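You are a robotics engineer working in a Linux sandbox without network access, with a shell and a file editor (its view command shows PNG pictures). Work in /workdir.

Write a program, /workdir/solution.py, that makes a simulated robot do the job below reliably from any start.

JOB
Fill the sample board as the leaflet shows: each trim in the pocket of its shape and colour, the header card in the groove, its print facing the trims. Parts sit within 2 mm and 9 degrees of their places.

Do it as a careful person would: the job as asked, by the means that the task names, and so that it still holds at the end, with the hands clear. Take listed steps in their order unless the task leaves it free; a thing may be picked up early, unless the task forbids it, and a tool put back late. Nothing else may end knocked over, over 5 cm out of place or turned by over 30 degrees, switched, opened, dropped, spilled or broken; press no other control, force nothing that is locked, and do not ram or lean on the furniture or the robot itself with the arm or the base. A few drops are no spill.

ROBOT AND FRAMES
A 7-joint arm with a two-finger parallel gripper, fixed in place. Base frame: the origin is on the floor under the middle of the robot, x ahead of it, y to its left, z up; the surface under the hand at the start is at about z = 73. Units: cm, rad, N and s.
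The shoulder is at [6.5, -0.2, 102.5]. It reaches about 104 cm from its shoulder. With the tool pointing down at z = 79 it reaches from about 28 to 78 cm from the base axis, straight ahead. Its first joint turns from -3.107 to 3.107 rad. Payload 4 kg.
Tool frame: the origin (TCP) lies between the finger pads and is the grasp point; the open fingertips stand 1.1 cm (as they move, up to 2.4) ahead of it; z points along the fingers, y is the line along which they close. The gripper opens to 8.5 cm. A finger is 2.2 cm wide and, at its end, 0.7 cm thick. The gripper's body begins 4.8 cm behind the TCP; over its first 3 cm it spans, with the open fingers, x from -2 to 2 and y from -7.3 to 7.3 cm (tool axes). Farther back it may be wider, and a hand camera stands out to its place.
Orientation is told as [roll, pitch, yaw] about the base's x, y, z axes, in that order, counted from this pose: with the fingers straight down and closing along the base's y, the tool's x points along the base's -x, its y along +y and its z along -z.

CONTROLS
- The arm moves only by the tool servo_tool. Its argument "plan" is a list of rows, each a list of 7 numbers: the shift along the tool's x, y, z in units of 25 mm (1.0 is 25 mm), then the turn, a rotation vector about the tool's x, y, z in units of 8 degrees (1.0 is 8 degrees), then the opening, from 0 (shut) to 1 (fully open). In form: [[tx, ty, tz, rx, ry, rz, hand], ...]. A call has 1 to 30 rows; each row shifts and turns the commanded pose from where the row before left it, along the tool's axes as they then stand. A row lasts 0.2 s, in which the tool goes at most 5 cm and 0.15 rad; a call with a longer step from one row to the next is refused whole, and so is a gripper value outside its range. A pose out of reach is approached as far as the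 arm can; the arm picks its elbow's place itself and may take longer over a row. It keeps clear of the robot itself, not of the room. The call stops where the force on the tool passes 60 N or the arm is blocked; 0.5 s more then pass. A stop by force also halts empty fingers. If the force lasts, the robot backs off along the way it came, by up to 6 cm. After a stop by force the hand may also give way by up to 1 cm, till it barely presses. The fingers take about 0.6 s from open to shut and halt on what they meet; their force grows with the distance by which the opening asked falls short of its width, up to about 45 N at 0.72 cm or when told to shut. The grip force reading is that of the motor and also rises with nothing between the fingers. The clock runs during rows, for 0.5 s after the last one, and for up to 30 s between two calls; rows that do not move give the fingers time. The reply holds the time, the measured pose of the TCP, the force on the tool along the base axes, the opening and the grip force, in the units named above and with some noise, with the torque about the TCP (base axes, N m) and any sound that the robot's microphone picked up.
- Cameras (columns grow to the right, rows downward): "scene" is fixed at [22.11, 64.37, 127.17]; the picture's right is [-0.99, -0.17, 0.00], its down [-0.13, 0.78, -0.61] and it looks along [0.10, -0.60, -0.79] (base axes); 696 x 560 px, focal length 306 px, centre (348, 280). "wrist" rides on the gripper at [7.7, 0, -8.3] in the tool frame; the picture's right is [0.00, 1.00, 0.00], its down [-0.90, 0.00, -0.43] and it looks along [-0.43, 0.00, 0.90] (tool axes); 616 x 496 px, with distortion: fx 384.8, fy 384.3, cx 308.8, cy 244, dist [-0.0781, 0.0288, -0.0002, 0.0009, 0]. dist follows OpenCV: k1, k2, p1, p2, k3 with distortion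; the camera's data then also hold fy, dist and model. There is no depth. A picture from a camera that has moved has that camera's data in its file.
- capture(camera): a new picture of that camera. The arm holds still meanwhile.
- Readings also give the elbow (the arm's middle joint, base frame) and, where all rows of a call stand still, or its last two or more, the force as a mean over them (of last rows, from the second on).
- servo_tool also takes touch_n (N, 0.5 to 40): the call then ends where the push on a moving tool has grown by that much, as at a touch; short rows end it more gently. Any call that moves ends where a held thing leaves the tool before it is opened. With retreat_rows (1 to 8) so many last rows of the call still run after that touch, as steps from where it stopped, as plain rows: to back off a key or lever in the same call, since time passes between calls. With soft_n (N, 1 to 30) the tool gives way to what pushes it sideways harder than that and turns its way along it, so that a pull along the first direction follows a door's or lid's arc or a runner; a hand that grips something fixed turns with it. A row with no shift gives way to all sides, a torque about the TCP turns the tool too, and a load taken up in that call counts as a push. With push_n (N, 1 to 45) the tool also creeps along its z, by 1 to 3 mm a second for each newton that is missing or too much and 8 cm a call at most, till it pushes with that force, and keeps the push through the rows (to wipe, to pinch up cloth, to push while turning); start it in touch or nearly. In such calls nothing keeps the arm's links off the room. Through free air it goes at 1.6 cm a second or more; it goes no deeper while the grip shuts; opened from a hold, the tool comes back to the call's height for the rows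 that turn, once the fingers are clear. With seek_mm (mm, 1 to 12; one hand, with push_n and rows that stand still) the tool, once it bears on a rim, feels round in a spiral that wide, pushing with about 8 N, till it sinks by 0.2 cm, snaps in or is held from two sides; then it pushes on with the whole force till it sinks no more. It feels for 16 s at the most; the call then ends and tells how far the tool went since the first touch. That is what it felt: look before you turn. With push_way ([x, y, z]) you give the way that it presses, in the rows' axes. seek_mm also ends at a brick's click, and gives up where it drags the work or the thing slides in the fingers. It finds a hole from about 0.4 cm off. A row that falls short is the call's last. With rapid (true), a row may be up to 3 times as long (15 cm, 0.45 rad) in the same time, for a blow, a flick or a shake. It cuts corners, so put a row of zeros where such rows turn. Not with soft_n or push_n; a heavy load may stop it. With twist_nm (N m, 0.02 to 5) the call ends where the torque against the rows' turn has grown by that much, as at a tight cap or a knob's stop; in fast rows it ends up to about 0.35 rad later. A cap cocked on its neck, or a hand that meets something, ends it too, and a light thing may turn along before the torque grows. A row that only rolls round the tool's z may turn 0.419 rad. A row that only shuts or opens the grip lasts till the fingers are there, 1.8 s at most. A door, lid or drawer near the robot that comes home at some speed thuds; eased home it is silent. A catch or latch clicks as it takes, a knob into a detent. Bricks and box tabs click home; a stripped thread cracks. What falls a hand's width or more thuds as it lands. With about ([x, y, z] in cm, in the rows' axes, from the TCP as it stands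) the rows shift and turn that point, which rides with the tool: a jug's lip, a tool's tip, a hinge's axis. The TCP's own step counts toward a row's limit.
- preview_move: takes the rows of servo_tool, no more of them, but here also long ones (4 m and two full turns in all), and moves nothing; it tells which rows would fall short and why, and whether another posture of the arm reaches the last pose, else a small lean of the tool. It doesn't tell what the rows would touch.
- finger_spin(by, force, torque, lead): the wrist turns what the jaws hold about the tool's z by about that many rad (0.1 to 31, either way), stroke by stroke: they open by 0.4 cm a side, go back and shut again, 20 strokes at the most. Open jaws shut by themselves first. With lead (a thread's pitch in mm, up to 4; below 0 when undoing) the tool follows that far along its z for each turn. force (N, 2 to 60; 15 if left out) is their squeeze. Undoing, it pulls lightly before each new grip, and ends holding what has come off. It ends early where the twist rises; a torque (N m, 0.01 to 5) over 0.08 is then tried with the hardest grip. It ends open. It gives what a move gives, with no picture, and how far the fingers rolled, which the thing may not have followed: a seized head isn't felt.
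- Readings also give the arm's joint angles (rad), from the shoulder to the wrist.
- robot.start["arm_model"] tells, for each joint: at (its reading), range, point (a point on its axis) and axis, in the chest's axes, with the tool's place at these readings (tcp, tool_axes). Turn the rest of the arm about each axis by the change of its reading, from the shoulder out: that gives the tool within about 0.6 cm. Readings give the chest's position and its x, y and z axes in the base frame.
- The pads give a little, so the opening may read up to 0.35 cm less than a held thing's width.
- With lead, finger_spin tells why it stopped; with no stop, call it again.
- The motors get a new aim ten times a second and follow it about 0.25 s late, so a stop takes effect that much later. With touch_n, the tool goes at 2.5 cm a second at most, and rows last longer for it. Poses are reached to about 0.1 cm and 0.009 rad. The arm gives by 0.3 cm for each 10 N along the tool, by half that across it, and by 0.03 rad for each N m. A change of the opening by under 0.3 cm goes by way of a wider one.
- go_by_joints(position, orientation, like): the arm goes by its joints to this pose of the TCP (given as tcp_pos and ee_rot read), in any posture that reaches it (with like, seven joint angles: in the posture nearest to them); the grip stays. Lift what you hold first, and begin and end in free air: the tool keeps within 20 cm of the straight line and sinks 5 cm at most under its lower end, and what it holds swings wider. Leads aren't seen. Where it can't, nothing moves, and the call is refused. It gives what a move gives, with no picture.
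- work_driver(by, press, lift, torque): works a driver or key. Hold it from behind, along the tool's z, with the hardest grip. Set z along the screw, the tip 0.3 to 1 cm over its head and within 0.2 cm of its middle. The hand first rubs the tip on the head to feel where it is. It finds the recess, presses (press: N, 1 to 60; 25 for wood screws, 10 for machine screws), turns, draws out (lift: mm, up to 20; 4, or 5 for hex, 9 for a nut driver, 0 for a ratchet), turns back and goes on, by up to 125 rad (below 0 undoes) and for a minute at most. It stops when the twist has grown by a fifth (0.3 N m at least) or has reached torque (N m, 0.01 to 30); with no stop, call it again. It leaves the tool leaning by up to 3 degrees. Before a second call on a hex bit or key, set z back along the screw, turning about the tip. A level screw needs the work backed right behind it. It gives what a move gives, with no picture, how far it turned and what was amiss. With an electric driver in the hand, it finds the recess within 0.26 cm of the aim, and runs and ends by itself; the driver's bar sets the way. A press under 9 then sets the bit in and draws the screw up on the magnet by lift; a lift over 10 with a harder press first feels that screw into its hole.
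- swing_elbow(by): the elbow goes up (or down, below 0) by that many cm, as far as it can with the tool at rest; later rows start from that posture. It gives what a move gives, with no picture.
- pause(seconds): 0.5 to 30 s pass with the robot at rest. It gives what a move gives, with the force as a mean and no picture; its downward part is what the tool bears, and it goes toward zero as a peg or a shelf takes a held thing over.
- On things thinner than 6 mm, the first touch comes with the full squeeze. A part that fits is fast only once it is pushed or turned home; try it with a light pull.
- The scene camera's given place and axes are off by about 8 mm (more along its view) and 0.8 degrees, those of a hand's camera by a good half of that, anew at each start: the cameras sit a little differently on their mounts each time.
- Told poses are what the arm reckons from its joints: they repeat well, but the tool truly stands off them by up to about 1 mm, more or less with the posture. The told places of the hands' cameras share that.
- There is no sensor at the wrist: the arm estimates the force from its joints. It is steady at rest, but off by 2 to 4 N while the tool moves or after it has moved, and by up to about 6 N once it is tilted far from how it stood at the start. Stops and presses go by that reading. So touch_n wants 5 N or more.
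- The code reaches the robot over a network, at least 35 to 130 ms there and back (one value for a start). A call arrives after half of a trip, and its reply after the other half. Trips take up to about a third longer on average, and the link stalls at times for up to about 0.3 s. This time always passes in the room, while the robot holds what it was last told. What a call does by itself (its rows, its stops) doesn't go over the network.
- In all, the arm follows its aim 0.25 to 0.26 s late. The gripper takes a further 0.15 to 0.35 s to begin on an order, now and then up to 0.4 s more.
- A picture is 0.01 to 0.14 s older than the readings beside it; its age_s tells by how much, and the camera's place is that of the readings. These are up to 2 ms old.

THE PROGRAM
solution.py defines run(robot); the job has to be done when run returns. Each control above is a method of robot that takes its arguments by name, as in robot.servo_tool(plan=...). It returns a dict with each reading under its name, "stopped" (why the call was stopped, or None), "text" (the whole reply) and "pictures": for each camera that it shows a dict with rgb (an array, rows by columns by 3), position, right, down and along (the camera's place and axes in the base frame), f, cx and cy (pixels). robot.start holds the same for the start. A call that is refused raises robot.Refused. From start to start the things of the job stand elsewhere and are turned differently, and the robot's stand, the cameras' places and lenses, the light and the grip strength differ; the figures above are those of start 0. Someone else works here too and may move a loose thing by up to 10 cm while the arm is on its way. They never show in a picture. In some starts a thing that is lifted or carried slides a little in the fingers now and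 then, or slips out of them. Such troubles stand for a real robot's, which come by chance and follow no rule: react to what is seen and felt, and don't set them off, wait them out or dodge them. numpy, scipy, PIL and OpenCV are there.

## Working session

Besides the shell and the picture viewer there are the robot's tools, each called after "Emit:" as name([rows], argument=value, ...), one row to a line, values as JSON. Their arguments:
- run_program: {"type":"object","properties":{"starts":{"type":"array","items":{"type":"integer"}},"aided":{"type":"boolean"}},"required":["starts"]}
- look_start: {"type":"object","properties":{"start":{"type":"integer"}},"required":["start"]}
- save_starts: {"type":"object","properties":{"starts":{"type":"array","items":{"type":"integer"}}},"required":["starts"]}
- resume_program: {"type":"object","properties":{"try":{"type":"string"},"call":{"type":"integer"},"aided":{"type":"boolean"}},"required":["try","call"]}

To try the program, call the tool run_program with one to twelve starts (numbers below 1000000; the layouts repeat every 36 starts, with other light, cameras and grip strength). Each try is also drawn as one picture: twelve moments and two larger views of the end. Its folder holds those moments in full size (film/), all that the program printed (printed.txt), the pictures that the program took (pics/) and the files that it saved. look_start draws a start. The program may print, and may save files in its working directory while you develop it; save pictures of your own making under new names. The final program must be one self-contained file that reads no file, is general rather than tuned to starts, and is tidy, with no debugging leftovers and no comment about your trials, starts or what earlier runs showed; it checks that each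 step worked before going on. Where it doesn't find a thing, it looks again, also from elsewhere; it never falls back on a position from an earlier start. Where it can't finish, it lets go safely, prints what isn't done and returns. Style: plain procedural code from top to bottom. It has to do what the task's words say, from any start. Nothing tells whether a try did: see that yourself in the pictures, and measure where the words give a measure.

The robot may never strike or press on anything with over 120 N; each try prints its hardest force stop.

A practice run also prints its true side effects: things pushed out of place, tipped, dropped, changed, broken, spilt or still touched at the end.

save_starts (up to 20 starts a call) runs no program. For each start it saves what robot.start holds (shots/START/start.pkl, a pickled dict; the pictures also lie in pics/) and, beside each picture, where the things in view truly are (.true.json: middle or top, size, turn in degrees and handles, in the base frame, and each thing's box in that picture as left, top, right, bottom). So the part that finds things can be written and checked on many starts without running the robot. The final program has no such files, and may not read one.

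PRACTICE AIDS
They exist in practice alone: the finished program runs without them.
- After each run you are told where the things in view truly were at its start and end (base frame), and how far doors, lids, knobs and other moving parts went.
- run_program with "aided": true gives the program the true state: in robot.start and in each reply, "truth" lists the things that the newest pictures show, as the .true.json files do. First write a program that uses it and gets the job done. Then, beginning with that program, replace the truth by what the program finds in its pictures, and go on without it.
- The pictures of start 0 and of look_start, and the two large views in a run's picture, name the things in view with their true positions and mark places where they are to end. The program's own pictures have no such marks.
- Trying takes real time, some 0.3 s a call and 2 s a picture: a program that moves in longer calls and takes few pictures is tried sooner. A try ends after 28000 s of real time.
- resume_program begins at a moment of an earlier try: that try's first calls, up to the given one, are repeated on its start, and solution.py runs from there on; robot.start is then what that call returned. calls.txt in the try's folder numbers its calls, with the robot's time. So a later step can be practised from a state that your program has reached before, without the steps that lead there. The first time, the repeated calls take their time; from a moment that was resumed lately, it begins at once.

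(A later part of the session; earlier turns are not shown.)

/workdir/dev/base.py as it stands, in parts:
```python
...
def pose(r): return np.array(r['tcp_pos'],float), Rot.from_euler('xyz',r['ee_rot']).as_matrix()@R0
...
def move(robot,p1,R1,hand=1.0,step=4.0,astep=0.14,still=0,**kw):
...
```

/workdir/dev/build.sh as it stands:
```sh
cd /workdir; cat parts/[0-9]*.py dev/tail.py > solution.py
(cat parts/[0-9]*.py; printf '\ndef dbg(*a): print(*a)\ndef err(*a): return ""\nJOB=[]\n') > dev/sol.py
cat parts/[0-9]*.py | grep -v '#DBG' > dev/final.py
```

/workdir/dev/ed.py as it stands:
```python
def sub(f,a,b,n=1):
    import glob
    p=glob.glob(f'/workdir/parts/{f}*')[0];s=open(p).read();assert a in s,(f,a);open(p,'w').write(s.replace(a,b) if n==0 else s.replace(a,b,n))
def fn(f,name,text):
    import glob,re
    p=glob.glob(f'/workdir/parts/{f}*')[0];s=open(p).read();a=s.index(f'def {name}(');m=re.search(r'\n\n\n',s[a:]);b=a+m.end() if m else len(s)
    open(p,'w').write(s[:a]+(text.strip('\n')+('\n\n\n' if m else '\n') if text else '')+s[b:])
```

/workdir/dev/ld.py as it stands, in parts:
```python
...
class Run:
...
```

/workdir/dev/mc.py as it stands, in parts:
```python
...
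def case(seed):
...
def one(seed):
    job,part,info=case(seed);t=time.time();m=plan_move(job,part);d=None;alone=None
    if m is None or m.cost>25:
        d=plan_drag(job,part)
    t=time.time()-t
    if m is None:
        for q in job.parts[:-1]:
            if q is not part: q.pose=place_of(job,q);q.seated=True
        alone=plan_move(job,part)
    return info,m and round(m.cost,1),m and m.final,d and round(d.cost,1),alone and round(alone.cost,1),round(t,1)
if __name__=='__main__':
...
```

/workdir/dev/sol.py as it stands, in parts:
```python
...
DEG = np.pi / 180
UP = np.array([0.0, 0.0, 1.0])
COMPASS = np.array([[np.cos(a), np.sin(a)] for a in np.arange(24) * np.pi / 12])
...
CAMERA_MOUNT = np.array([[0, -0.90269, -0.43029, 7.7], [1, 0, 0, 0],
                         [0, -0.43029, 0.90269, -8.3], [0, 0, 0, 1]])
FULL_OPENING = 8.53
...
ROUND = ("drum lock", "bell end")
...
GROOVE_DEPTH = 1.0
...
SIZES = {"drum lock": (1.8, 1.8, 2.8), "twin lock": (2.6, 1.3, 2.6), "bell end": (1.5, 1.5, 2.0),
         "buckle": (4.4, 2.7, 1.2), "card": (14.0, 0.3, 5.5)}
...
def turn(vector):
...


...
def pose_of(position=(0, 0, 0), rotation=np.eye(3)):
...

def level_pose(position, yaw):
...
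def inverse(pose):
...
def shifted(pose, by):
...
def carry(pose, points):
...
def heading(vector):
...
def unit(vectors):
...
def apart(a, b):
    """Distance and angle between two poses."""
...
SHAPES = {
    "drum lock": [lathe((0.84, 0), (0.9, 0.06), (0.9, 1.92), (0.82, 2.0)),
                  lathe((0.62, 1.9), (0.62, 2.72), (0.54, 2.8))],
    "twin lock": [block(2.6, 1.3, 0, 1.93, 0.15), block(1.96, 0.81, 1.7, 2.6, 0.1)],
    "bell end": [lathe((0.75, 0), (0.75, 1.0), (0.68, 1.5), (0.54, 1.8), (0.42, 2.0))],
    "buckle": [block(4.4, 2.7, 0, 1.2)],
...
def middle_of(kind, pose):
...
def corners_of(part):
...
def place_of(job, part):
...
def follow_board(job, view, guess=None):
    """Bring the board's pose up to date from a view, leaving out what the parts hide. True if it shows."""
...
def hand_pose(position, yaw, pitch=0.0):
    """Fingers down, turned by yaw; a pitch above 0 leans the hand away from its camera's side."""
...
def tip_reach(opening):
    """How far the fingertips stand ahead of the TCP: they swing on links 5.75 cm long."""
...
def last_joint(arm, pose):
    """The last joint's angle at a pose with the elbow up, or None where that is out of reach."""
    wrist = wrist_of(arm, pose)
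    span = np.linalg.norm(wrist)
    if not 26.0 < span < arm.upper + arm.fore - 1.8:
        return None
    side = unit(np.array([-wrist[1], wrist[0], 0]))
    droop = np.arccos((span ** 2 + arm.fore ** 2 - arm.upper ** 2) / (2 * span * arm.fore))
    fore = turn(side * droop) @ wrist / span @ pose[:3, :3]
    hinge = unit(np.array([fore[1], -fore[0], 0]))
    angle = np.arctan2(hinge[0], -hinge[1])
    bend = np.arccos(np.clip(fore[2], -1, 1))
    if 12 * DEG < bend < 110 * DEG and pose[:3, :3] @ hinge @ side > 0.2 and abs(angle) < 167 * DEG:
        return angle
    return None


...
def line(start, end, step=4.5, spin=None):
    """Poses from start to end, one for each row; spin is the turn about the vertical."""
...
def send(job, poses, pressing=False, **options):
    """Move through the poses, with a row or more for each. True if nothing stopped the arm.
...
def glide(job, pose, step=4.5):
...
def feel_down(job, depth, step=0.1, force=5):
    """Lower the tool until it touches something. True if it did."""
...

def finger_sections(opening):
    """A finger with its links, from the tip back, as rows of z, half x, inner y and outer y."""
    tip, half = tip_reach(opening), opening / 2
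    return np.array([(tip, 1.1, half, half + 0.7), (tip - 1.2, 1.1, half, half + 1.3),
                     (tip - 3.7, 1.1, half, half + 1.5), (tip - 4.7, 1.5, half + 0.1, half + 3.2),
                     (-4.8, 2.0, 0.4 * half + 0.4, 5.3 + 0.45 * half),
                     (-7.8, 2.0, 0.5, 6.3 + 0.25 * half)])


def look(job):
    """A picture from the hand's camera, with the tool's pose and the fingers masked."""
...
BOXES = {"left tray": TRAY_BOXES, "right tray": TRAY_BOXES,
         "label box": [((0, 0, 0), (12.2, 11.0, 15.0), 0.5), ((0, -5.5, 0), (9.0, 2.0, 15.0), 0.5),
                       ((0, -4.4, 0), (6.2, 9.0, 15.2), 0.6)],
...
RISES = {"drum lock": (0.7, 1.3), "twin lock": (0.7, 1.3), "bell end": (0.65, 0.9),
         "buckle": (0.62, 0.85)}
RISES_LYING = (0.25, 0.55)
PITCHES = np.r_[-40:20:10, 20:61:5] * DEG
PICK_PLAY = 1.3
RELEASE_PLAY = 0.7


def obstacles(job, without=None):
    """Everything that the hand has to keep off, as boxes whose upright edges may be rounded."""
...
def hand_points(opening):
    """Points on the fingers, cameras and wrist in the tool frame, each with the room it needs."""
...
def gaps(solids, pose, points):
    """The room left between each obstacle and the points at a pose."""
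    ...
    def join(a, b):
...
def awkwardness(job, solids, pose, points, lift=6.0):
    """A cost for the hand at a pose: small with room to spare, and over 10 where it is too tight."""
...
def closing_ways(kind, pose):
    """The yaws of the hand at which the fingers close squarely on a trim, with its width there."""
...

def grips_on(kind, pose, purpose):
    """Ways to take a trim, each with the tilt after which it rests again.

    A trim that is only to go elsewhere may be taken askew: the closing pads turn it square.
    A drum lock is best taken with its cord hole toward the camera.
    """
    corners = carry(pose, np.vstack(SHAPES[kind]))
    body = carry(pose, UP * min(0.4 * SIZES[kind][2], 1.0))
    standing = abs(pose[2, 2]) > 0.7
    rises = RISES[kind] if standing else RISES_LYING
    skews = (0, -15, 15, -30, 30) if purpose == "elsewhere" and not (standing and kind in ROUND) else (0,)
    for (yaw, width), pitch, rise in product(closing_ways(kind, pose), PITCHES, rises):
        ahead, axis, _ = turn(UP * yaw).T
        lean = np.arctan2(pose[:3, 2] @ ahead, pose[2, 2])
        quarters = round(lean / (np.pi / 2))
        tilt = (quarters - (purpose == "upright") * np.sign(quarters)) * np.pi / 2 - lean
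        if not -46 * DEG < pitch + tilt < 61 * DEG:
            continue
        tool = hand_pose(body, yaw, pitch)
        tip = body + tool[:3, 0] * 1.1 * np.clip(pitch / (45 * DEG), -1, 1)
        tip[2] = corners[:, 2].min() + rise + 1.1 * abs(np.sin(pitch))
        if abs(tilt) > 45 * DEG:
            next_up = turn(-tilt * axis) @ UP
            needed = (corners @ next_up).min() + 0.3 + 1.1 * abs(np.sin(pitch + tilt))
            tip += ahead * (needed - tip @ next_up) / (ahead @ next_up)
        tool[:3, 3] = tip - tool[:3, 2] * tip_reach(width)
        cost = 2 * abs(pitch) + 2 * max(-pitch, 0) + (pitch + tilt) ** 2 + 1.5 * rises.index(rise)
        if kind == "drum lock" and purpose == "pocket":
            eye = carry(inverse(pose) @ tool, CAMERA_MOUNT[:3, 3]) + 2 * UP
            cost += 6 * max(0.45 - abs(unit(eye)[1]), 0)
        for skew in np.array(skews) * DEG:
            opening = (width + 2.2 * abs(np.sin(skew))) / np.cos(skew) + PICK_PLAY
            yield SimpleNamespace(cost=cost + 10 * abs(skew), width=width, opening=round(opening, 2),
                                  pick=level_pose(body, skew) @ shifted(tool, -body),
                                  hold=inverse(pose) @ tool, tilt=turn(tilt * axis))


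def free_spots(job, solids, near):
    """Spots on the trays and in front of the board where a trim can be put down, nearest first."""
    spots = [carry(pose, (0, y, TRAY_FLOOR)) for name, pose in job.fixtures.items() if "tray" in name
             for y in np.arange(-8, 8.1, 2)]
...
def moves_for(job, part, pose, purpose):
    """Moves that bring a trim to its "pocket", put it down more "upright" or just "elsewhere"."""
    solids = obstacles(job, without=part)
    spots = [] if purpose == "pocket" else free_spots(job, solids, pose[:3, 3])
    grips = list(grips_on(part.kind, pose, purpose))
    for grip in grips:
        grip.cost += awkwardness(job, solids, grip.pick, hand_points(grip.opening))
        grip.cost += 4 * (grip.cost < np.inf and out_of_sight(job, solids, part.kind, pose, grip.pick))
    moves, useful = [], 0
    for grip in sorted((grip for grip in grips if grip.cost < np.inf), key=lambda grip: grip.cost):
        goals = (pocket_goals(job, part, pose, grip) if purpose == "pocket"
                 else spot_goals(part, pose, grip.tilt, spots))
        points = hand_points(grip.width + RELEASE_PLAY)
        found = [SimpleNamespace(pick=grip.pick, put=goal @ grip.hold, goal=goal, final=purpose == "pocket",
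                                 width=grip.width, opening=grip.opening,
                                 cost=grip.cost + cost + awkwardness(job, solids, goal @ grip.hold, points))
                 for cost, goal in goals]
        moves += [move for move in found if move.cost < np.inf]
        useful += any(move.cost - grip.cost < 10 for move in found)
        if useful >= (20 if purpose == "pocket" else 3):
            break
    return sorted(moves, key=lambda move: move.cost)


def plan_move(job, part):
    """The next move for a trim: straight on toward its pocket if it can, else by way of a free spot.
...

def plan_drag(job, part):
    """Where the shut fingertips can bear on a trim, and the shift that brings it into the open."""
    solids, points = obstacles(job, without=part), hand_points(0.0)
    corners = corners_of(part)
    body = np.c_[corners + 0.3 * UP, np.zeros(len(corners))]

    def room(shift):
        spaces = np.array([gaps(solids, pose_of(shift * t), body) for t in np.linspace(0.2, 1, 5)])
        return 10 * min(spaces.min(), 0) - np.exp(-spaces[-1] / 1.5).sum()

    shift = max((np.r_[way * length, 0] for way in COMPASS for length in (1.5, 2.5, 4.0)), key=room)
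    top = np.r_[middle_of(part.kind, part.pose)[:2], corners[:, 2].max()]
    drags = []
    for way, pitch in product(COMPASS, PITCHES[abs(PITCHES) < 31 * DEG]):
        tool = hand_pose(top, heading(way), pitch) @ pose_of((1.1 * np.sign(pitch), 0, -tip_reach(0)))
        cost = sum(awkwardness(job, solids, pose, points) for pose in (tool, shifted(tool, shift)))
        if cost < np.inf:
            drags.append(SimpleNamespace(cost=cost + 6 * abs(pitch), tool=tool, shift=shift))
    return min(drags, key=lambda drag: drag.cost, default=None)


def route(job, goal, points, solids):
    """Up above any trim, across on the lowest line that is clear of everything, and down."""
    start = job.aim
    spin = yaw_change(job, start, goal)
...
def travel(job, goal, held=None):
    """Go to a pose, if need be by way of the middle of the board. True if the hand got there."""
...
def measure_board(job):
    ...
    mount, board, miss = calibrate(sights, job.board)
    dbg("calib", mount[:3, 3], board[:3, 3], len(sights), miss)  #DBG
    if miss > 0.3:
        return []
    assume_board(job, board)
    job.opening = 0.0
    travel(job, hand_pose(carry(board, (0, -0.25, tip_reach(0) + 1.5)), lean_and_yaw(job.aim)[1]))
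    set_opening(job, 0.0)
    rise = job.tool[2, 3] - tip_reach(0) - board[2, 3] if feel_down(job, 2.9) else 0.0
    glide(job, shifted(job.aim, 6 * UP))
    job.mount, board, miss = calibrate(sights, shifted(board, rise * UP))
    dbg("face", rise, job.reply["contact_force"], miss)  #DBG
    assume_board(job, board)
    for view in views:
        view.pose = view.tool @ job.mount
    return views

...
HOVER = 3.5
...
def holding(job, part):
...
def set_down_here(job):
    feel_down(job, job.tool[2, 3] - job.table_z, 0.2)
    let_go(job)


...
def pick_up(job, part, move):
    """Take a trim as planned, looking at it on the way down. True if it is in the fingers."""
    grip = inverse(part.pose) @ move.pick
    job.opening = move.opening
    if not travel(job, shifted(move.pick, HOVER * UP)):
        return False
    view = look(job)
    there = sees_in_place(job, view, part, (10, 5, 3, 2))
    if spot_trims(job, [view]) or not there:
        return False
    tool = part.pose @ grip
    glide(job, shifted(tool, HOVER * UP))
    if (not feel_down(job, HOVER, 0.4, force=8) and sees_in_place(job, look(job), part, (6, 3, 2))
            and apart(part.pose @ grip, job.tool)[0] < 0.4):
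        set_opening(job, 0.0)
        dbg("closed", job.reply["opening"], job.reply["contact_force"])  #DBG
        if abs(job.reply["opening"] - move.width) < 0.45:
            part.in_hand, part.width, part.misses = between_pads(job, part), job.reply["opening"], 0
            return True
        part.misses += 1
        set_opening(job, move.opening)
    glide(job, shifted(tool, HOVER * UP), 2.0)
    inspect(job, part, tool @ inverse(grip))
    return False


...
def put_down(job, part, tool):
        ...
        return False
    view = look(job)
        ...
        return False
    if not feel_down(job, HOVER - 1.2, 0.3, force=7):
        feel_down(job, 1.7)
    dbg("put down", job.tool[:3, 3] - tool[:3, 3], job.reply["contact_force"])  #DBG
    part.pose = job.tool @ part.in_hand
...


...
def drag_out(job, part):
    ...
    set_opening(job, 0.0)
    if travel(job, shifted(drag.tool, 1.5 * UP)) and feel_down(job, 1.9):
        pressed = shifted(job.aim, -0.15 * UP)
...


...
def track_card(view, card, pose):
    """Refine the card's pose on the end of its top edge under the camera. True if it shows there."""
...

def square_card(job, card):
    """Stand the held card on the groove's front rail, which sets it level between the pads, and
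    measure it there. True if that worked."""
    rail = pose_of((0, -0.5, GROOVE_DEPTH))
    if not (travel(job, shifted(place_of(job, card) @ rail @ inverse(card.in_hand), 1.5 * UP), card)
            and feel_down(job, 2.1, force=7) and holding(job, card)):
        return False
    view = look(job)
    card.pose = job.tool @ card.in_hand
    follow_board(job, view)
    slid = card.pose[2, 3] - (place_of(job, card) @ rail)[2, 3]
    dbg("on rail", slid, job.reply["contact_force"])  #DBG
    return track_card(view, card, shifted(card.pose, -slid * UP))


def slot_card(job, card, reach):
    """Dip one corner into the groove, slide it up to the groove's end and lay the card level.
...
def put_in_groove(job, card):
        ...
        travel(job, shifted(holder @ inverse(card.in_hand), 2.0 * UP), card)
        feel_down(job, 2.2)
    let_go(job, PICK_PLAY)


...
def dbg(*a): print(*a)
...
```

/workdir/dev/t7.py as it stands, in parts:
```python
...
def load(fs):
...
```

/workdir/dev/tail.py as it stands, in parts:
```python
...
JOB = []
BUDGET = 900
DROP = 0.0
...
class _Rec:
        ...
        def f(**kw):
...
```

View /workdir/v/a.png

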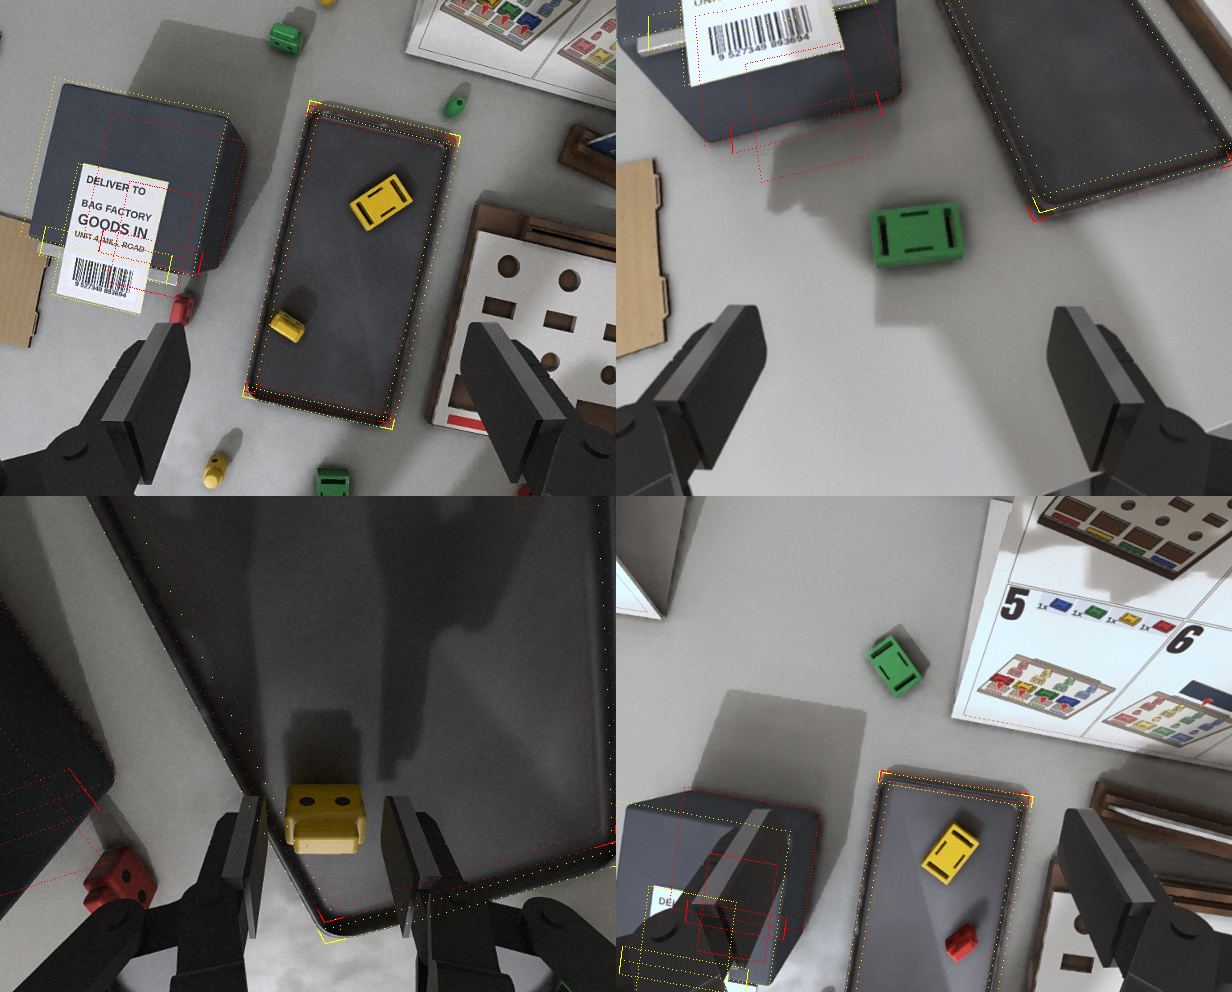

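```bash
cd /workdir/dev && cat > e.py <<'E'
from ed import *
sub('60','((0, -5.5, 0), (9.0, 2.0, 15.0), 0.5)','((0, -5.5, 0), (10.0, 2.2, 14.8), 0.5)')
sub('60','((0, 0, 0), (12.2, 11.0, 15.0), 0.5)','((0, 0, 0), (12.2, 11.0, 14.8), 0.5)')
sub('60','''RELEASE_PLAY = 0.7
''','''RELEASE_PLAY = 0.7
TIGHT_PLAY = 0.6
''')
sub('50','26.0 < span','25.2 < span')
sub('50','bend < 110 * DEG','bend < 113 * DEG')
fn('60','grips_on','''
def grips_on(kind, pose, purpose):
    """Ways to take a trim squarely by its middle, each with the tilt after which it rests again.

    A drum lock is best taken with its cord hole toward the camera.
    """
    corners = carry(pose, np.vstack(SHAPES[kind]))
    body = carry(pose, UP * min(0.4 * SIZES[kind][2], 1.0))
    rises = RISES[kind] if abs(pose[2, 2]) > 0.7 else RISES_LYING
    for (yaw, width), pitch, rise in product(closing_ways(kind, pose), PITCHES, rises):
        ahead, axis, _ = turn(UP * yaw).T
        lean = np.arctan2(pose[:3, 2] @ ahead, pose[2, 2])
        quarters = round(lean / (np.pi / 2))
        tilt = (quarters - (purpose == "upright") * np.sign(quarters)) * np.pi / 2 - lean
        if not -46 * DEG < pitch + tilt < 61 * DEG:
            continue
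        tool = hand_pose(body, yaw, pitch)
        tip = body + tool[:3, 0] * 1.1 * np.clip(pitch / (45 * DEG), -1, 1)
        tip[2] = corners[:, 2].min() + rise + 1.1 * abs(np.sin(pitch))
        if abs(tilt) > 45 * DEG:
            next_up = turn(-tilt * axis) @ UP
            needed = (corners @ next_up).min() + 0.3 + 1.1 * abs(np.sin(pitch + tilt))
            tip += ahead * (needed - tip @ next_up) / (ahead @ next_up)
        tool[:3, 3] = tip - tool[:3, 2] * tip_reach(width)
        cost = 2 * abs(pitch) + 2 * max(-pitch, 0) + (pitch + tilt) ** 2 + 1.5 * rises.index(rise)
        if kind == "drum lock" and purpose == "pocket":
            eye = carry(inverse(pose) @ tool, CAMERA_MOUNT[:3, 3]) + 2 * UP
            cost += 6 * max(0.45 - abs(unit(eye)[1]), 0)
        yield SimpleNamespace(cost=cost, pick=tool, width=width, opening=width + PICK_PLAY, body=body,
                              ahead=ahead, hold=inverse(pose) @ tool, tilt=turn(tilt * axis))


def cramped_grips(kind, pose, grip):
    """A grip's variants for a trim in a corner: barely open, off its middle, or askew so that the
    closing pads turn it square."""
    standing_round = kind in ROUND and abs(pose[2, 2]) > 0.7
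    length = np.ptp(carry(pose, np.vstack(SHAPES[kind])) @ grip.ahead)
    reach = 0.6 if standing_round else length / 2 - 0.2
    skews = np.array([0] if standing_round else [0, -15, 15, -30, 30, -45, 45]) * DEG
    for side, skew, play in product((0, -1, 1), skews, (PICK_PLAY, TIGHT_PLAY)):
        shift = side * reach * grip.ahead - 0.3 * abs(side) * UP
        opening = (grip.width + 2.2 * abs(np.sin(skew))) / np.cos(skew) + play
        if np.tan(abs(skew)) < 0.95 * length / grip.width and opening < FULL_OPENING:
            yield SimpleNamespace(
                cost=grip.cost + 10 * abs(skew) + 4 * abs(side) + 4 * (PICK_PLAY - play),
                pick=level_pose(grip.body + shift, skew) @ shifted(grip.pick, -grip.body),
                hold=inverse(pose) @ shifted(grip.pick, shift),
                width=grip.width, opening=round(opening, 2), tilt=grip.tilt)
''')
sub('60','''    grips = list(grips_on(part.kind, pose, purpose))
''','''    grips = list(grips_on(part.kind, pose, purpose))
    if purpose == "elsewhere":
        grips = [variant for grip in grips for variant in cramped_grips(part.kind, pose, grip)]
''')
E
python e.py; sh build.sh; cat > t30.py <<'E'
from mc import *
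def cases():
    for r,p,n in (('018_start18',148,'red twin lock'),('018_start21',62,'red buckle')):
        job=Run(r)(p)[0];yield job,job.P[n],(r,)
    for o in pickle.load(open('mc.pkl','rb')):
        if o[1] is None or o[1]>20: yield case(o[0][0])
def show(c):
    job,part,info=c;t=time.time();m=plan_move(job,part);s=' '.join(map(str,info))
    if m:
        g=gaps(obstacles(job,part),m.pick,hand_points(m.opening));sk=apart(inverse(part.pose)@m.pick,inverse(m.goal)@m.put)[1]/DEG
        s+=' cost %.1f w%.1f open %.1f pitch %.0f skew %.0f room %.2f(%d) tip %s'%(m.cost,m.width,m.opening,np.arcsin(m.pick[2,0])/DEG,sk,g.min(),g.argmin(),carry(inverse(m.goal)@m.put,UP*tip_reach(m.width)))
    else: s+=' NONE'
    return s+' t%.1f'%(time.time()-t)
if __name__=='__main__':
    C=list(cases())
    for c in C: c[0].robot=None
    print(*Pool(2).map(show,C,1),sep='\n')
E
export OMP_NUM_THREADS=1 OPENBLAS_NUM_THREADS=1; time python t30.py
```

```text
018_start18 cost 31.5 w1.3 open 2.6 pitch 10 skew 0 room -0.26(17) tip [0.86 0.   1.19] t3.2
018_start21 cost 31.2 w4.4 open 5.0 pitch 50 skew 0 room -0.26(19) tip [ 0.   -0.71  1.46] t1.2
40 12 bell end [-31.4  13.5] 166 83 cost 10.7 w1.5 open 2.1 pitch 40 skew 0 room 0.11(15) tip [0.73 0.18 1.36] t2.3
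187 13 twin lock [-32.4  13.1] 88 78 NONE t0.8
285 16 drum lock [-32.4  -4.5] 164 54 cost 9.8 w1.8 open 3.1 pitch 10 skew 0 room 0.07(17) tip [ 0.21 -0.11  1.49] t0.8
408 8 bell end [23.4 27.9] 172 79 cost 15.1 w1.5 open 2.8 pitch 60 skew 0 room 0.07(19) tip [-0.04  0.03  1.3 ] t2.3
429 2 bell end [-32.5  13.5] 160 74 cost 11.9 w1.5 open 2.1 pitch 50 skew 0 room 0.03(15) tip [0.67 0.24 1.49] t3.5
591 0 twin lock [-24.7  25.6] 7 80 cost 23.6 w1.3 open 4.6 pitch 30 skew 45 room 0.10(19) tip [-0.46  0.    0.95] t1.0
593 22 bell end [23.5 26.9] 44 85 cost 17.9 w1.5 open 2.1 pitch 55 skew 0 room 0.03(19) tip [0.01 0.03 1.5 ] t1.9
658 10 drum lock [-34.2  12.4] 97 67 cost 22.3 w1.8 open 3.1 pitch 0 skew 0 room -0.02(15) tip [ 0.6  -0.07  1.  ] t3.5
707 7 bell end [-33.   -4.4] 91 49 cost 13.3 w1.5 open 2.8 pitch -10 skew 0 room 0.05(17) tip [-0.26 -0.25  0.79] t4.9
760 5 buckle [-25.1  23.3] 2 83 cost 13.1 w4.4 open 5.7 pitch 40 skew 15 room 0.12(19) tip [-0.    0.75  1.33] t1.9
954 20 twin lock [22.9 27.3] 174 78 NONE t0.7
1115 0 drum lock [-34.9  13.6] 170 71 cost 24.0 w1.8 open 3.1 pitch 10 skew 0 room -0.06(15) tip [ 0.15 -0.83  1.19] t3.0
1128 13 buckle [-33.9  14.9] 25 81 cost 31.3 w4.4 open 7.7 pitch 25 skew 30 room -0.09(15) tip [-0.    1.7   1.01] t1.6
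1230 9 drum lock [-34.3  -4.6] 40 50 cost 15.7 w1.8 open 3.1 pitch 10 skew 0 room 0.05(17) tip [-0.06 -0.35  1.19] t4.8
1287 4 bell end [-33.3  13.2] 1 74 cost 28.6 w1.5 open 2.1 pitch 60 skew 0 room -0.16(15) tip [-0.55  0.01  1.6 ] t2.7
1337 12 buckle [-22.9  24.7] 170 86 cost 34.1 w4.4 open 5.0 pitch 60 skew 0 room -0.14(19) tip [-0.   0.6  1.5] t1.1
1459 6 bell end [-35.1  13.5] 53 75 NONE t1.8
1495 14 twin lock [-32.8  -5. ] 63 39 cost 13.2 w2.6 open 3.9 pitch -10 skew 0 room 0.03(16) tip [ 0.   -0.21  0.59] t2.4
real	0m24.683s
user	0m42.591s
sys	0m0.232s
```

```bash
cd /workdir/dev && cat > e.py <<'E'
from ed import *
sub('60','PITCHES = np.r_[-40:20:10, 20:61:5] * DEG','PITCHES = np.r_[-40:-10:10, -15:61:5] * DEG')
sub('50','arm.fore - 1.8','arm.fore - 1.4')
fn('60','cramped_grips','''
def cramped_grips(kind, pose, grip):
    """A grip's variants for a trim in a corner: barely open, off its middle, or askew so that the
    closing pads turn it square."""
    corners = carry(pose, np.vstack(SHAPES[kind])) - grip.body
    length = np.ptp(corners @ grip.ahead)
    reach, skews = length / 2 - 0.2, np.arange(-45, 46, 15) * DEG
    if kind in ROUND and abs(pose[2, 2]) > 0.7:
        reach, skews = 0.6, [0]
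    for side, skew, play in product((0, -1, 1), skews, (PICK_PLAY, TIGHT_PLAY)):
        shift = side * reach * grip.ahead - 0.3 * abs(side) * UP
        pick = level_pose(grip.body + shift, skew) @ shifted(grip.pick, -grip.body)
        opening = play + min((grip.width + 2.2 * abs(np.sin(skew))) / np.cos(skew),
                             2 * abs((corners - shift) @ pick[:3, 1]).max())
        if np.tan(abs(skew)) < 0.95 * length / grip.width:
            yield SimpleNamespace(cost=grip.cost + 10 * abs(skew) + 4 * abs(side) + 4 * (PICK_PLAY - play),
                                  pick=pick, width=grip.width, opening=round(opening, 1),
                                  hold=inverse(pose) @ shifted(grip.pick, shift), tilt=grip.tilt)
''')
fn('60','plan_drag','''
def plan_drag(job, part):
    """Where the shut fingertips can bear on a trim, and the shift that brings it into the open."""
    solids, points = obstacles(job, without=part), hand_points(0.0)
    corners = corners_of(part)
    body = np.c_[corners + 0.3 * UP, np.zeros(len(corners))]
    top = np.r_[middle_of(part.kind, part.pose)[:2], corners[:, 2].max()]

    def crowding(shift):
        spaces = np.array([gaps(solids, pose_of(shift * t), body) for t in np.linspace(0.2, 1, 5)])
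        stretch = max(np.linalg.norm(top + shift - job.arm.shoulder) - 78, 0)
        return np.exp(-spaces[-1] / 1.5).sum() - 10 * min(spaces.min(), 0) + 0.03 * stretch

    presses = []
    for way, pitch in product(COMPASS, PITCHES):
        tool = hand_pose(top, heading(way), pitch) @ pose_of((1.1 * np.sign(pitch), 0, -tip_reach(0)))
        presses.append((awkwardness(job, solids, tool, points) + 6 * abs(pitch), tool))
    presses.sort(key=lambda press: press[0])
    shifts = [np.r_[way * length, 0] for way in COMPASS for length in (1.5, 2.5, 4.0)]
    for shift, (cost, tool) in product(sorted(shifts, key=crowding)[:24], presses[:12]):
        if cost + awkwardness(job, solids, shifted(tool, shift), points) < np.inf:
            return SimpleNamespace(tool=tool, shift=shift)
    return None
''')
sub('80','drag.cost, ','')
E
python e.py; sh build.sh; sed -i "s/d and round(d.cost,1)/d and str((d.shift@job.board[:3,:3]).round(1))/" mc.py; sed -i "s/else: s+=' NONE'/else: d=plan_drag(job,part);s+=' NONE drag %s'%(d and str((d.shift@job.board[:3,:3],np.arcsin(d.tool[2,0])\/DEG)))/" t30.py
export OMP_NUM_THREADS=1 OPENBLAS_NUM_THREADS=1; time python t30.py; sed -n '/^def rectangle_rim/,/^def camera_over/p' ../parts/20_board.py
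```

```text
018_start18 cost 18.7 w1.3 open 5.3 pitch -5 skew 45 room 0.35(17) tip [0.98 0.   1.1 ] t4.1
018_start21 cost 31.2 w4.4 open 5.0 pitch 50 skew 0 room -0.26(19) tip [ 0.   -0.71  1.46] t1.3
40 12 bell end [-31.4  13.5] 166 83 cost 10.7 w1.5 open 2.1 pitch 40 skew 0 room 0.11(15) tip [0.73 0.18 1.36] t2.8
187 13 twin lock [-32.4  13.1] 88 78 NONE drag (array([-2.01,  3.46,  0.  ]), 59.99999999999999) t1.3
285 16 drum lock [-32.4  -4.5] 164 54 cost 6.4 w1.8 open 3.1 pitch -15 skew 0 room 0.04(17) tip [ 0.31 -0.17  0.98] t0.8
408 8 bell end [23.4 27.9] 172 79 cost 15.1 w1.5 open 2.8 pitch 60 skew 0 room 0.07(19) tip [-0.04  0.03  1.3 ] t3.1
429 2 bell end [-32.5  13.5] 160 74 cost 11.9 w1.5 open 2.1 pitch 50 skew 0 room 0.03(15) tip [0.67 0.24 1.49] t3.8
591 0 twin lock [-24.7  25.6] 7 80 cost 23.5 w1.3 open 4.6 pitch 30 skew 45 room 0.11(19) tip [-0.46  0.    0.95] t1.4
593 22 bell end [23.5 26.9] 44 85 cost 17.9 w1.5 open 2.1 pitch 55 skew 0 room 0.03(19) tip [0.01 0.03 1.5 ] t2.6
658 10 drum lock [-34.2  12.4] 97 67 cost 10.3 w1.8 open 3.1 pitch -5 skew 0 room 0.43(15) tip [ 0.48 -0.06  1.1 ] t4.8
707 7 bell end [-33.   -4.4] 91 49 cost 12.7 w1.5 open 2.8 pitch -15 skew 0 room 0.27(17) tip [-0.18 -0.17  0.63] t6.3
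760 5 buckle [-25.1  23.3] 2 83 cost 11.2 w4.4 open 6.2 pitch 45 skew 15 room 0.01(19) tip [-0.    0.78  1.4 ] t1.6
954 20 twin lock [22.9 27.3] 174 78 NONE drag (array([4., 0., 0.]), 54.99999999999999) t1.1
1115 0 drum lock [-34.9  13.6] 170 71 cost 1.8 w1.8 open 3.1 pitch 0 skew 0 room 0.51(15) tip [0.  0.  1.3] t0.5
1128 13 buckle [-33.9  14.9] 25 81 cost 18.9 w2.7 open 5.7 pitch 55 skew 30 room 0.60(15) tip [ 1.37 -0.    1.45] t1.6
1230 9 drum lock [-34.3  -4.6] 40 50 cost 14.5 w1.8 open 3.1 pitch -15 skew 0 room 0.09(16) tip [ 0.02 -0.25  0.68] t5.5
1287 4 bell end [-33.3  13.2] 1 74 cost 28.6 w1.5 open 2.1 pitch 60 skew 0 room -0.16(15) tip [-0.55  0.01  1.6 ] t3.7
1337 12 buckle [-22.9  24.7] 170 86 cost 34.1 w4.4 open 5.0 pitch 60 skew 0 room -0.14(19) tip [-0.   0.6  1.5] t1.6
1459 6 bell end [-35.1  13.5] 53 75 cost 27.5 w1.5 open 2.8 pitch 10 skew 0 room -0.15(15) tip [0.67 0.5  0.54] t3.4
1495 14 twin lock [-32.8  -5. ] 63 39 cost 11.5 w2.6 open 4.1 pitch -5 skew 15 room 0.17(16) tip [-0.    0.12  1.4 ] t3.7
def rectangle_rim(x, y, length, width, spacing, outward=1):
    """Rows of a point on a rectangle's rim and the way from there to the white side."""
    rows = []
    for way, depth, side in (((1, 0, 0), length, width), ((0, 1, 0), width, length)):
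        for way in (np.array(way), -np.array(way)):
            reach = side / 2 - min(0.25, side / 4)
            for along in np.linspace(-reach, reach, max(int(side / spacing), 4)):
                point = [x, y, 0] + way * depth / 2 + np.cross(UP, way) * along
                rows.append(np.r_[point, way * outward])
    return np.array(rows)


def board_rims():
    """The rims of the pockets, the stripes and the white face itself."""
    rims = [rectangle_rim(0, *FACE, 0.6, outward=-1)]
    for x in COLUMN_X:
        for kind, (y, length, width) in [*POCKETS.items(), ("stripe", STRIPE)]:
            if kind in ROUND:
                ways = np.c_[COMPASS, np.zeros(len(COMPASS))]
                rims.append(np.c_[[x, y, 0] + ways * length / 2, ways])
            else:
                rims.append(rectangle_rim(x, y, length, width, 0.4))
    return np.vstack(rims)


BOARD_RIMS = board_rims()


def white_edges(view, pose, rims, reach):
    """The rim points that show in a view: the points, their pixels and the edge normals."""
    points, ways = rims[:, :3], rims[:, 3:]
    pixels = project(view, carry(pose, points))
    along = project(view, carry(pose, points + 0.01 * np.cross(UP, ways))) - pixels
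    normals = unit(along[:, ::-1] * [-1, 1])
    steps, colours = profiles(view, pixels, normals, reach)
    paleness = colours.min(2)
    offsets, peak = steepest_rise(steps, paleness)
    pixels = pixels + normals * offsets[:, None]
    index = np.arange(len(points))
    dark, light = paleness[index, peak - 4], paleness[index, peak + 4]
    good = (dark < 0.7 * light) & (light > 0.75 * colours[index, peak + 5].max(1)) & (light > 50)
    good &= in_sight(view, pixels) & in_sight(view, pixels + normals * 3)
    return points[good], pixels[good], normals[good]


def edge_misses(view, pose, edges):
    points, pixels, normals = edges
    return ((project(view, carry(pose, points)) - pixels) * normals).sum(1)


def fit_rims(view, pose, rims=BOARD_RIMS, reaches=(8, 4, 2)):
    """A level thing's pose refined on its white rims, or None if they don't agree with it."""
    start, change = pose, np.zeros(5)

    def moved(x):
        return start @ level_pose(x[:3], x[3] / 10)

    for reach in reaches:
        edges = white_edges(view, pose, rims, reach)
        if len(edges[0]) < 40:
            return None
        change = least_squares(
            lambda x: np.r_[edge_misses(view, moved(x), edges) + x[4], x * [1, 1, 3, 1, 2]],
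            change, loss="cauchy", f_scale=reach / 5).x
        pose = moved(change)
    agree = abs(edge_misses(view, pose, edges) + change[4]) < 0.7
    spread = np.linalg.eigvalsh(edges[2][agree].T @ edges[2][agree])[0]
    expected = in_sight(view, project(view, carry(pose, rims[:, :3]))).sum()
    return pose if agree.sum() > 0.6 * expected and spread > 2.5 else None


def camera_over_board(view, guess):
real	0m29.518s
user	0m54.942s
sys	0m0.263s
```

```bash
cd /workdir/dev && grep -h "on rail" ../runs/01[2378]*/dbg.txt | awk '{print $5}' | tr '\n' ' '; cat > e.py <<'E'
from ed import *
fn('85','square_card','''
def square_card(job, card):
    """Stand the held card on a rail of the groove, which sets it level between the pads, and measure
    it there, with the dark groove behind its top edge. True if its place in the hand is then known."""
    side = np.copysign(0.5, (inverse(card.in_hand) @ job.mount)[1, 3] - 0.1)
    rail = pose_of((0, side, GROOVE_DEPTH))
    if not (travel(job, shifted(place_of(job, card) @ rail @ inverse(card.in_hand), 1.5 * UP), card)
            and touch_down(job, 2.1, force=7) and holding(job, card)):
        return False
    view = look(job)
    card.pose = job.tool @ card.in_hand
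    follow_board(job, view)
    slid = card.pose[2, 3] - (place_of(job, card) @ rail)[2, 3]
    dbg("on rail", slid, job.reply["contact_force"], side)  #DBG
    return track_card(view, card, shifted(card.pose, -slid * UP)) or abs(slid) < 0.2
''')
sub('50','''def finger_sections(''','''def touch_down(job, depth, step=0.1, force=5):
    """Lower the tool until it bears on something. True if it does.

    The force is only an estimate, so a touch counts once it repeats at the same height.
    """
    bottom, height = job.aim[2, 3] - depth, np.inf
    for _ in range(6):
        if height < np.inf:
            glide(job, shifted(job.aim, 0.15 * UP))
        if not feel_down(job, max(job.aim[2, 3] - bottom, 0.6), step, force):
            return False
        if height - job.tool[2, 3] < 0.08:
            break
        height, force = job.tool[2, 3], 8
    return True


def finger_sections(''')
sub('70','if feel_down(job, 2.9) else','if touch_down(job, 2.9) else')
sub('80','    feel_down(job, job.tool[2, 3] - job.table_z, 0.2)','    touch_down(job, job.tool[2, 3] - job.table_z, 0.2)')
sub('80','''    if not feel_down(job, HOVER - 1.2, 0.3, force=7):
        feel_down(job, 1.7)
''','''    feel_down(job, HOVER - 1.2, 0.3, force=7)
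    touch_down(job, job.aim[2, 3] - tool[2, 3] + 0.5)
''')
sub('80','and feel_down(job, 1.9):','and touch_down(job, 1.9):')
sub('85','        feel_down(job, 2.2)','        touch_down(job, 2.2)')
sub('80','''        if abs(job.reply["opening"] - move.width) < 0.45:
''','''        widest = move.width + 0.45 if move.final else move.opening - 0.3
        if move.width - 0.45 < job.reply["opening"] < widest:
''')
E
python e.py; sh build.sh; cat > t31.py <<'E'
import pickle,glob,numpy as np
# force change in free-air descents (calls with touch_n that ran to the end), and stops
R=[];S=[]
for d in sorted(glob.glob('/workdir/runs/01[1238]*')):
    L=pickle.load(open(d+'/log.pkl','rb'));prev=None
    for i,(n,kw,r) in enumerate(L):
        if n=='servo_tool':
            if prev and 'touch_n' in kw:
                df=np.subtract(r['contact_force'],prev['contact_force'])
                (S if r['stopped'] else R).append((kw['touch_n'],df[2],d[-11:],i,r['tcp_pos'][2],len(kw['plan']),str(r['stopped'])[:20]))
            prev=r
for t in (5,7,8,12,14):
    a=np.array([x[1] for x in R if x[0]==t]);print(t,'ran',len(a),np.percentile(a,[50,90,99,100]).round(1) if len(a) else '','stopped',sum(x[0]==t for x in S))
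print([x for x in S if x[0]==8 and '23' not in x[2] and x[5]>8])
E
python t31.py
```

```text
-0.032 0.013 -0.015 -0.044 -0.022 0.042 0.004 0.048 -0.004 -0.058 0.088 0.016 0.030 -0.015 -0.002 0.011 0.008 -0.009 0.002 -0.008 0.000 0.099 -0.005 -0.004 0.005 0.083 0.000 -0.025 0.016 -0.009 0.015 -0.015 0.008 -0.034 -0.001 -0.009 0.005 0.033 -0.002 -0.022 0.008 0.020 0.003 -0.003 -0.005 0.056 -0.007 -0.005 -0.001 0.050 0.019 -0.001 -0.042 0.066 0.129 5 ran 345 [1.4 2.9 4.3 7.3] stopped 147
7 ran 457 [0.3 1.7 3.6 8.6] stopped 60
8 ran 529 [0.7 2.3 4.  5.1] stopped 0
12 ran 45 [0.1 1.7 2.2 2.2] stopped 0
14 ran 24 [0.2 2.2 4.  4.1] stopped 0
[]
```

```bash
cd /workdir/dev && cat > e.py <<'E'
from ed import *
fn('50','feel_down','''
def feel_down(job, depth, step):
    """Lower the tool until it meets something. True if it did."""
    return not send(job, line(job.aim, shifted(job.aim, -depth * UP), step), touch_n=8)
''')
fn('50','touch_down','''
def touch_down(job, depth, step=0.1):
    """Lower the tool until it bears on something. True if it does.

    The force is only an estimate, so a touch counts once it repeats at the same height.
    """
    bottom, height = job.aim[2, 3] - depth, np.inf
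    while feel_down(job, max(job.aim[2, 3] - bottom, 0.7), step):
        if height - job.tool[2, 3] < 0.08 or job.tool[2, 3] < bottom:
            return True
        height = job.tool[2, 3]
    return False
''')
sub('80',', force=7','',0);sub('80',', force=8','',0);sub('85',', force=7','',0)
sub('80','tool[2, 3] + 0.5)','tool[2, 3] + 0.7)')
sub('80','touch_down(job, 1.9)','touch_down(job, 2.2)')
sub('85','touch_down(job, 2.1)','touch_down(job, 2.5)')
sub('85','touch_down(job, 2.2)','touch_down(job, 2.5)')
sub('70','touch_down(job, 2.9)','touch_down(job, 3.0)')
E
python e.py; sed -i 's/^BUDGET = 900/BUDGET = 700/' tail.py; sh build.sh; grep -n "feel_down\|touch_down" ../parts/*
```

```text
../parts/50_arm.py:113:def feel_down(job, depth, step):
../parts/50_arm.py:118:def touch_down(job, depth, step=0.1):
../parts/50_arm.py:124:    while feel_down(job, max(job.aim[2, 3] - bottom, 0.7), step):
../parts/70_survey.py:53:    rise = job.tool[2, 3] - tip_reach(0) - board[2, 3] if touch_down(job, 3.0) else 0.0
../parts/80_act.py:18:    touch_down(job, job.tool[2, 3] - job.table_z, 0.2)
../parts/80_act.py:55:    if (not feel_down(job, HOVER, 0.4) and sees_in_place(job, look(job), part, (6, 3, 2))
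../parts/80_act.py:97:    if not feel_down(job, max(job.aim[2, 3] - tool[2, 3] - depth - 0.3, 0.1), 0.15):
../parts/80_act.py:151:    feel_down(job, HOVER - 1.2, 0.3)
../parts/80_act.py:152:    touch_down(job, job.aim[2, 3] - tool[2, 3] + 0.7)
../parts/80_act.py:184:    if travel(job, shifted(drag.tool, 1.5 * UP)) and touch_down(job, 2.2):
../parts/85_card.py:85:    if not feel_down(job, HOVER, 0.3):
../parts/85_card.py:102:            and touch_down(job, 2.5) and holding(job, card)):
../parts/85_card.py:145:        touch_down(job, 2.5)
```

Emit:
run_program(starts=[18,21,23], aided=true)

```text
start 18: the program ran to its end; ended at 599 s after 312 calls; force stops 0; side effects: none; picture: runs/019_start18/film.png
truly, at the start (base frame, cm): red buckle middle [54.2, -38.5, 74.0], turned 86.0 degrees; yellow buckle middle [55.0, 5.5, 74.0], turned -44.0 degrees; green buckle middle [29.5, 3.7, 73.6], turned -169.0 degrees; blue buckle middle [66.1, -41.2, 73.6], turned 148.0 degrees; red bell end middle [55.9, -44.2, 74.0], turned -119.0 degrees; yellow bell end middle [71.5, 13.7, 74.0], turned -163.0 degrees; green bell end middle [64.3, 1.1, 74.0], turned 163.0 degrees; blue bell end middle [42.1, -30.6, 74.4], turned -141.0 degrees; red twin lock middle [42.6, 19.6, 74.3], turned 179.0 degrees; yellow twin lock middle [43.4, 10.7, 74.7], turned -111.0 degrees; green twin lock middle [66.6, 16.2, 74.3], turned 83.0 degrees; blue twin lock middle [29.7, -37.9, 74.3], turned 71.0 degrees; red drum lock middle [32.8, -13.5, 74.4], turned 123.0 degrees; yellow drum lock middle [29.8, 14.0, 74.4], turned 105.0 degrees; green drum lock middle [49.5, -35.5, 74.8], turned 40.0 degrees; blue drum lock middle [48.6, -39.8, 74.8], turned -158.0 degrees
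truly, at the end (base frame, cm): red buckle middle [41.2, -5.8, 75.0], turned 90.0 degrees; yellow buckle middle [41.2, -11.3, 75.0], turned -90.0 degrees; green buckle middle [41.2, -16.8, 75.0], turned 90.0 degrees; blue buckle middle [41.2, -22.1, 75.0], turned 90.0 degrees; red bell end middle [45.2, -6.0, 75.4], turned -89.0 degrees; yellow bell end middle [45.2, -11.4, 75.4], turned 167.0 degrees; green bell end middle [45.2, -16.7, 75.4], turned 162.0 degrees; blue bell end middle [45.2, -22.2, 75.4], turned -51.0 degrees; yellow twin lock middle [48.6, -11.3, 75.7], turned -90.0 degrees; green twin lock middle [48.7, -16.8, 75.7], turned 90.0 degrees; blue twin lock middle [48.7, -22.1, 75.7], turned 90.0 degrees; red drum lock middle [52.2, -5.9, 75.8], turned 90.0 degrees; yellow drum lock middle [52.2, -11.3, 75.8], turned 91.0 degrees; green drum lock middle [52.2, -16.7, 75.8], turned 91.0 degrees; blue drum lock middle [52.2, -22.1, 75.8], turned -91.0 degrees; header card middle [55.6, -14.1, 77.1], turned -90.0 degrees
Not done: the red twin lock is not in its place.
real 369 cpu 36

start 21: the program ran to its end; ended at 564 s after 315 calls; force stops 0; side effects: none; picture: runs/019_start21/film.png
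truly, at the start (base frame, cm): red buckle middle [85.6, 30.1, 73.6], turned -42.0 degrees; yellow buckle middle [34.0, 24.0, 73.6], turned -119.0 degrees; green buckle middle [38.9, 46.7, 74.0], turned 168.0 degrees; blue buckle middle [80.0, 26.1, 73.6], turned 163.0 degrees; red bell end middle [59.4, -2.0, 74.0], turned 152.0 degrees; red twin lock middle [24.9, 35.6, 74.3], turned 44.0 degrees; yellow twin lock middle [28.1, 49.4, 74.3], turned -56.0 degrees; green twin lock middle [38.9, 64.3, 74.3], turned -149.0 degrees; blue twin lock middle [68.4, 6.7, 74.3], turned 22.0 degrees; red drum lock middle [49.3, 9.9, 74.4], turned 161.0 degrees; yellow drum lock middle [42.4, 12.9, 74.4], turned 111.0 degrees; green drum lock middle [39.4, 20.9, 74.4], turned 73.0 degrees; blue drum lock middle [60.7, 6.9, 74.8], turned 100.0 degrees; header card middle [59.0, 41.8, 76.5], turned -42.0 degrees; black trim tray middle [65.3, 16.8, 73.5], turned -44.0 degrees; folded teal t-shirt middle [83.1, 0.0, 76.1], turned -44.0 degrees
truly, at the end (base frame, cm): red buckle middle [40.3, 32.1, 75.0], turned -45.0 degrees; yellow buckle middle [44.2, 28.2, 75.0], turned 135.0 degrees; green buckle middle [48.0, 24.4, 75.0], turned 135.0 degrees; blue buckle middle [51.8, 20.6, 75.0], turned 135.0 degrees; red bell end middle [43.2, 34.9, 75.4], turned 152.0 degrees; yellow bell end middle [47.1, 31.1, 75.4], turned 118.0 degrees; green bell end middle [50.9, 27.3, 75.4], turned -115.0 degrees; blue bell end middle [54.7, 23.5, 75.4], turned -125.0 degrees; red twin lock middle [45.7, 37.3, 75.7], turned -46.0 degrees; yellow twin lock middle [49.5, 33.6, 75.7], turned -45.0 degrees; green twin lock middle [53.3, 29.7, 75.7], turned 135.0 degrees; blue twin lock middle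 [57.2, 25.9, 75.7], turned 135.0 degrees; red drum lock middle [48.2, 39.9, 75.8], turned 134.0 degrees; yellow drum lock middle [52.0, 35.9, 75.8], turned 135.0 degrees; green drum lock middle [55.8, 32.2, 75.8], turned 135.0 degrees; blue drum lock middle [59.6, 28.3, 75.8], turned 136.0 degrees
real 357 cpu 28

start 23: the program ran to its end; ended at 857 s after 413 calls; force stops 0; side effects: none; picture: runs/019_start23/film.png
truly, at the start (base frame, cm): red buckle middle [62.1, 17.4, 74.0], turned -140.0 degrees; yellow buckle middle [39.5, 64.8, 73.6], turned -76.0 degrees; green buckle middle [24.5, 27.0, 73.6], turned -25.0 degrees; blue buckle middle [75.1, 24.3, 73.6], turned -100.0 degrees; red bell end middle [35.4, 13.3, 74.0], turned -126.0 degrees; yellow bell end middle [33.4, 46.0, 74.4], turned 42.0 degrees; green bell end middle [11.3, 45.8, 74.0], turned 91.0 degrees; blue bell end middle [42.0, 11.6, 74.0], turned -88.0 degrees; red twin lock middle [54.7, 46.2, 74.3], turned -52.0 degrees; yellow twin lock middle [50.0, 50.9, 74.3], turned -40.0 degrees; green twin lock middle [43.3, 55.5, 74.3], turned -123.0 degrees; blue twin lock middle [47.0, 4.6, 74.3], turned 62.0 degrees; red drum lock middle [55.7, 11.3, 74.8], turned 140.0 degrees; yellow drum lock middle [16.1, 51.3, 74.4], turned -176.0 degrees; green drum lock middle [71.6, 17.4, 74.4], turned 21.0 degrees; blue drum lock middle [65.4, 23.2, 74.8], turned -172.0 degrees
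truly, at the end (base frame, cm): red buckle middle [32.8, 31.7, 75.0], turned -45.0 degrees; yellow buckle middle [36.7, 28.0, 75.0], turned 135.0 degrees; green buckle middle [40.5, 24.1, 75.0], turned 135.0 degrees; blue buckle middle [44.3, 20.4, 75.0], turned 135.0 degrees; red bell end middle [35.6, 34.6, 75.4], turned -126.0 degrees; yellow bell end middle [39.4, 30.8, 75.4], turned -18.0 degrees; green bell end middle [43.3, 27.0, 75.4], turned 91.0 degrees; blue bell end middle [47.1, 23.2, 75.4], turned -88.0 degrees; red twin lock middle [38.1, 37.1, 75.7], turned -46.0 degrees; yellow twin lock middle [41.9, 33.3, 75.7], turned -45.0 degrees; green twin lock middle [45.7, 29.5, 75.7], turned 136.0 degrees; blue twin lock middle [49.6, 25.7, 75.7], turned 136.0 degrees; red drum lock middle [40.6, 39.6, 75.8], turned 135.0 degrees; yellow drum lock middle [44.4, 35.8, 75.8], turned -48.0 degrees; green drum lock middle [48.2, 32.0, 75.8], turned 136.0 degrees; blue drum lock middle [52.0, 28.2, 75.8], turned 135.0 degrees
real 538 cpu 36
```

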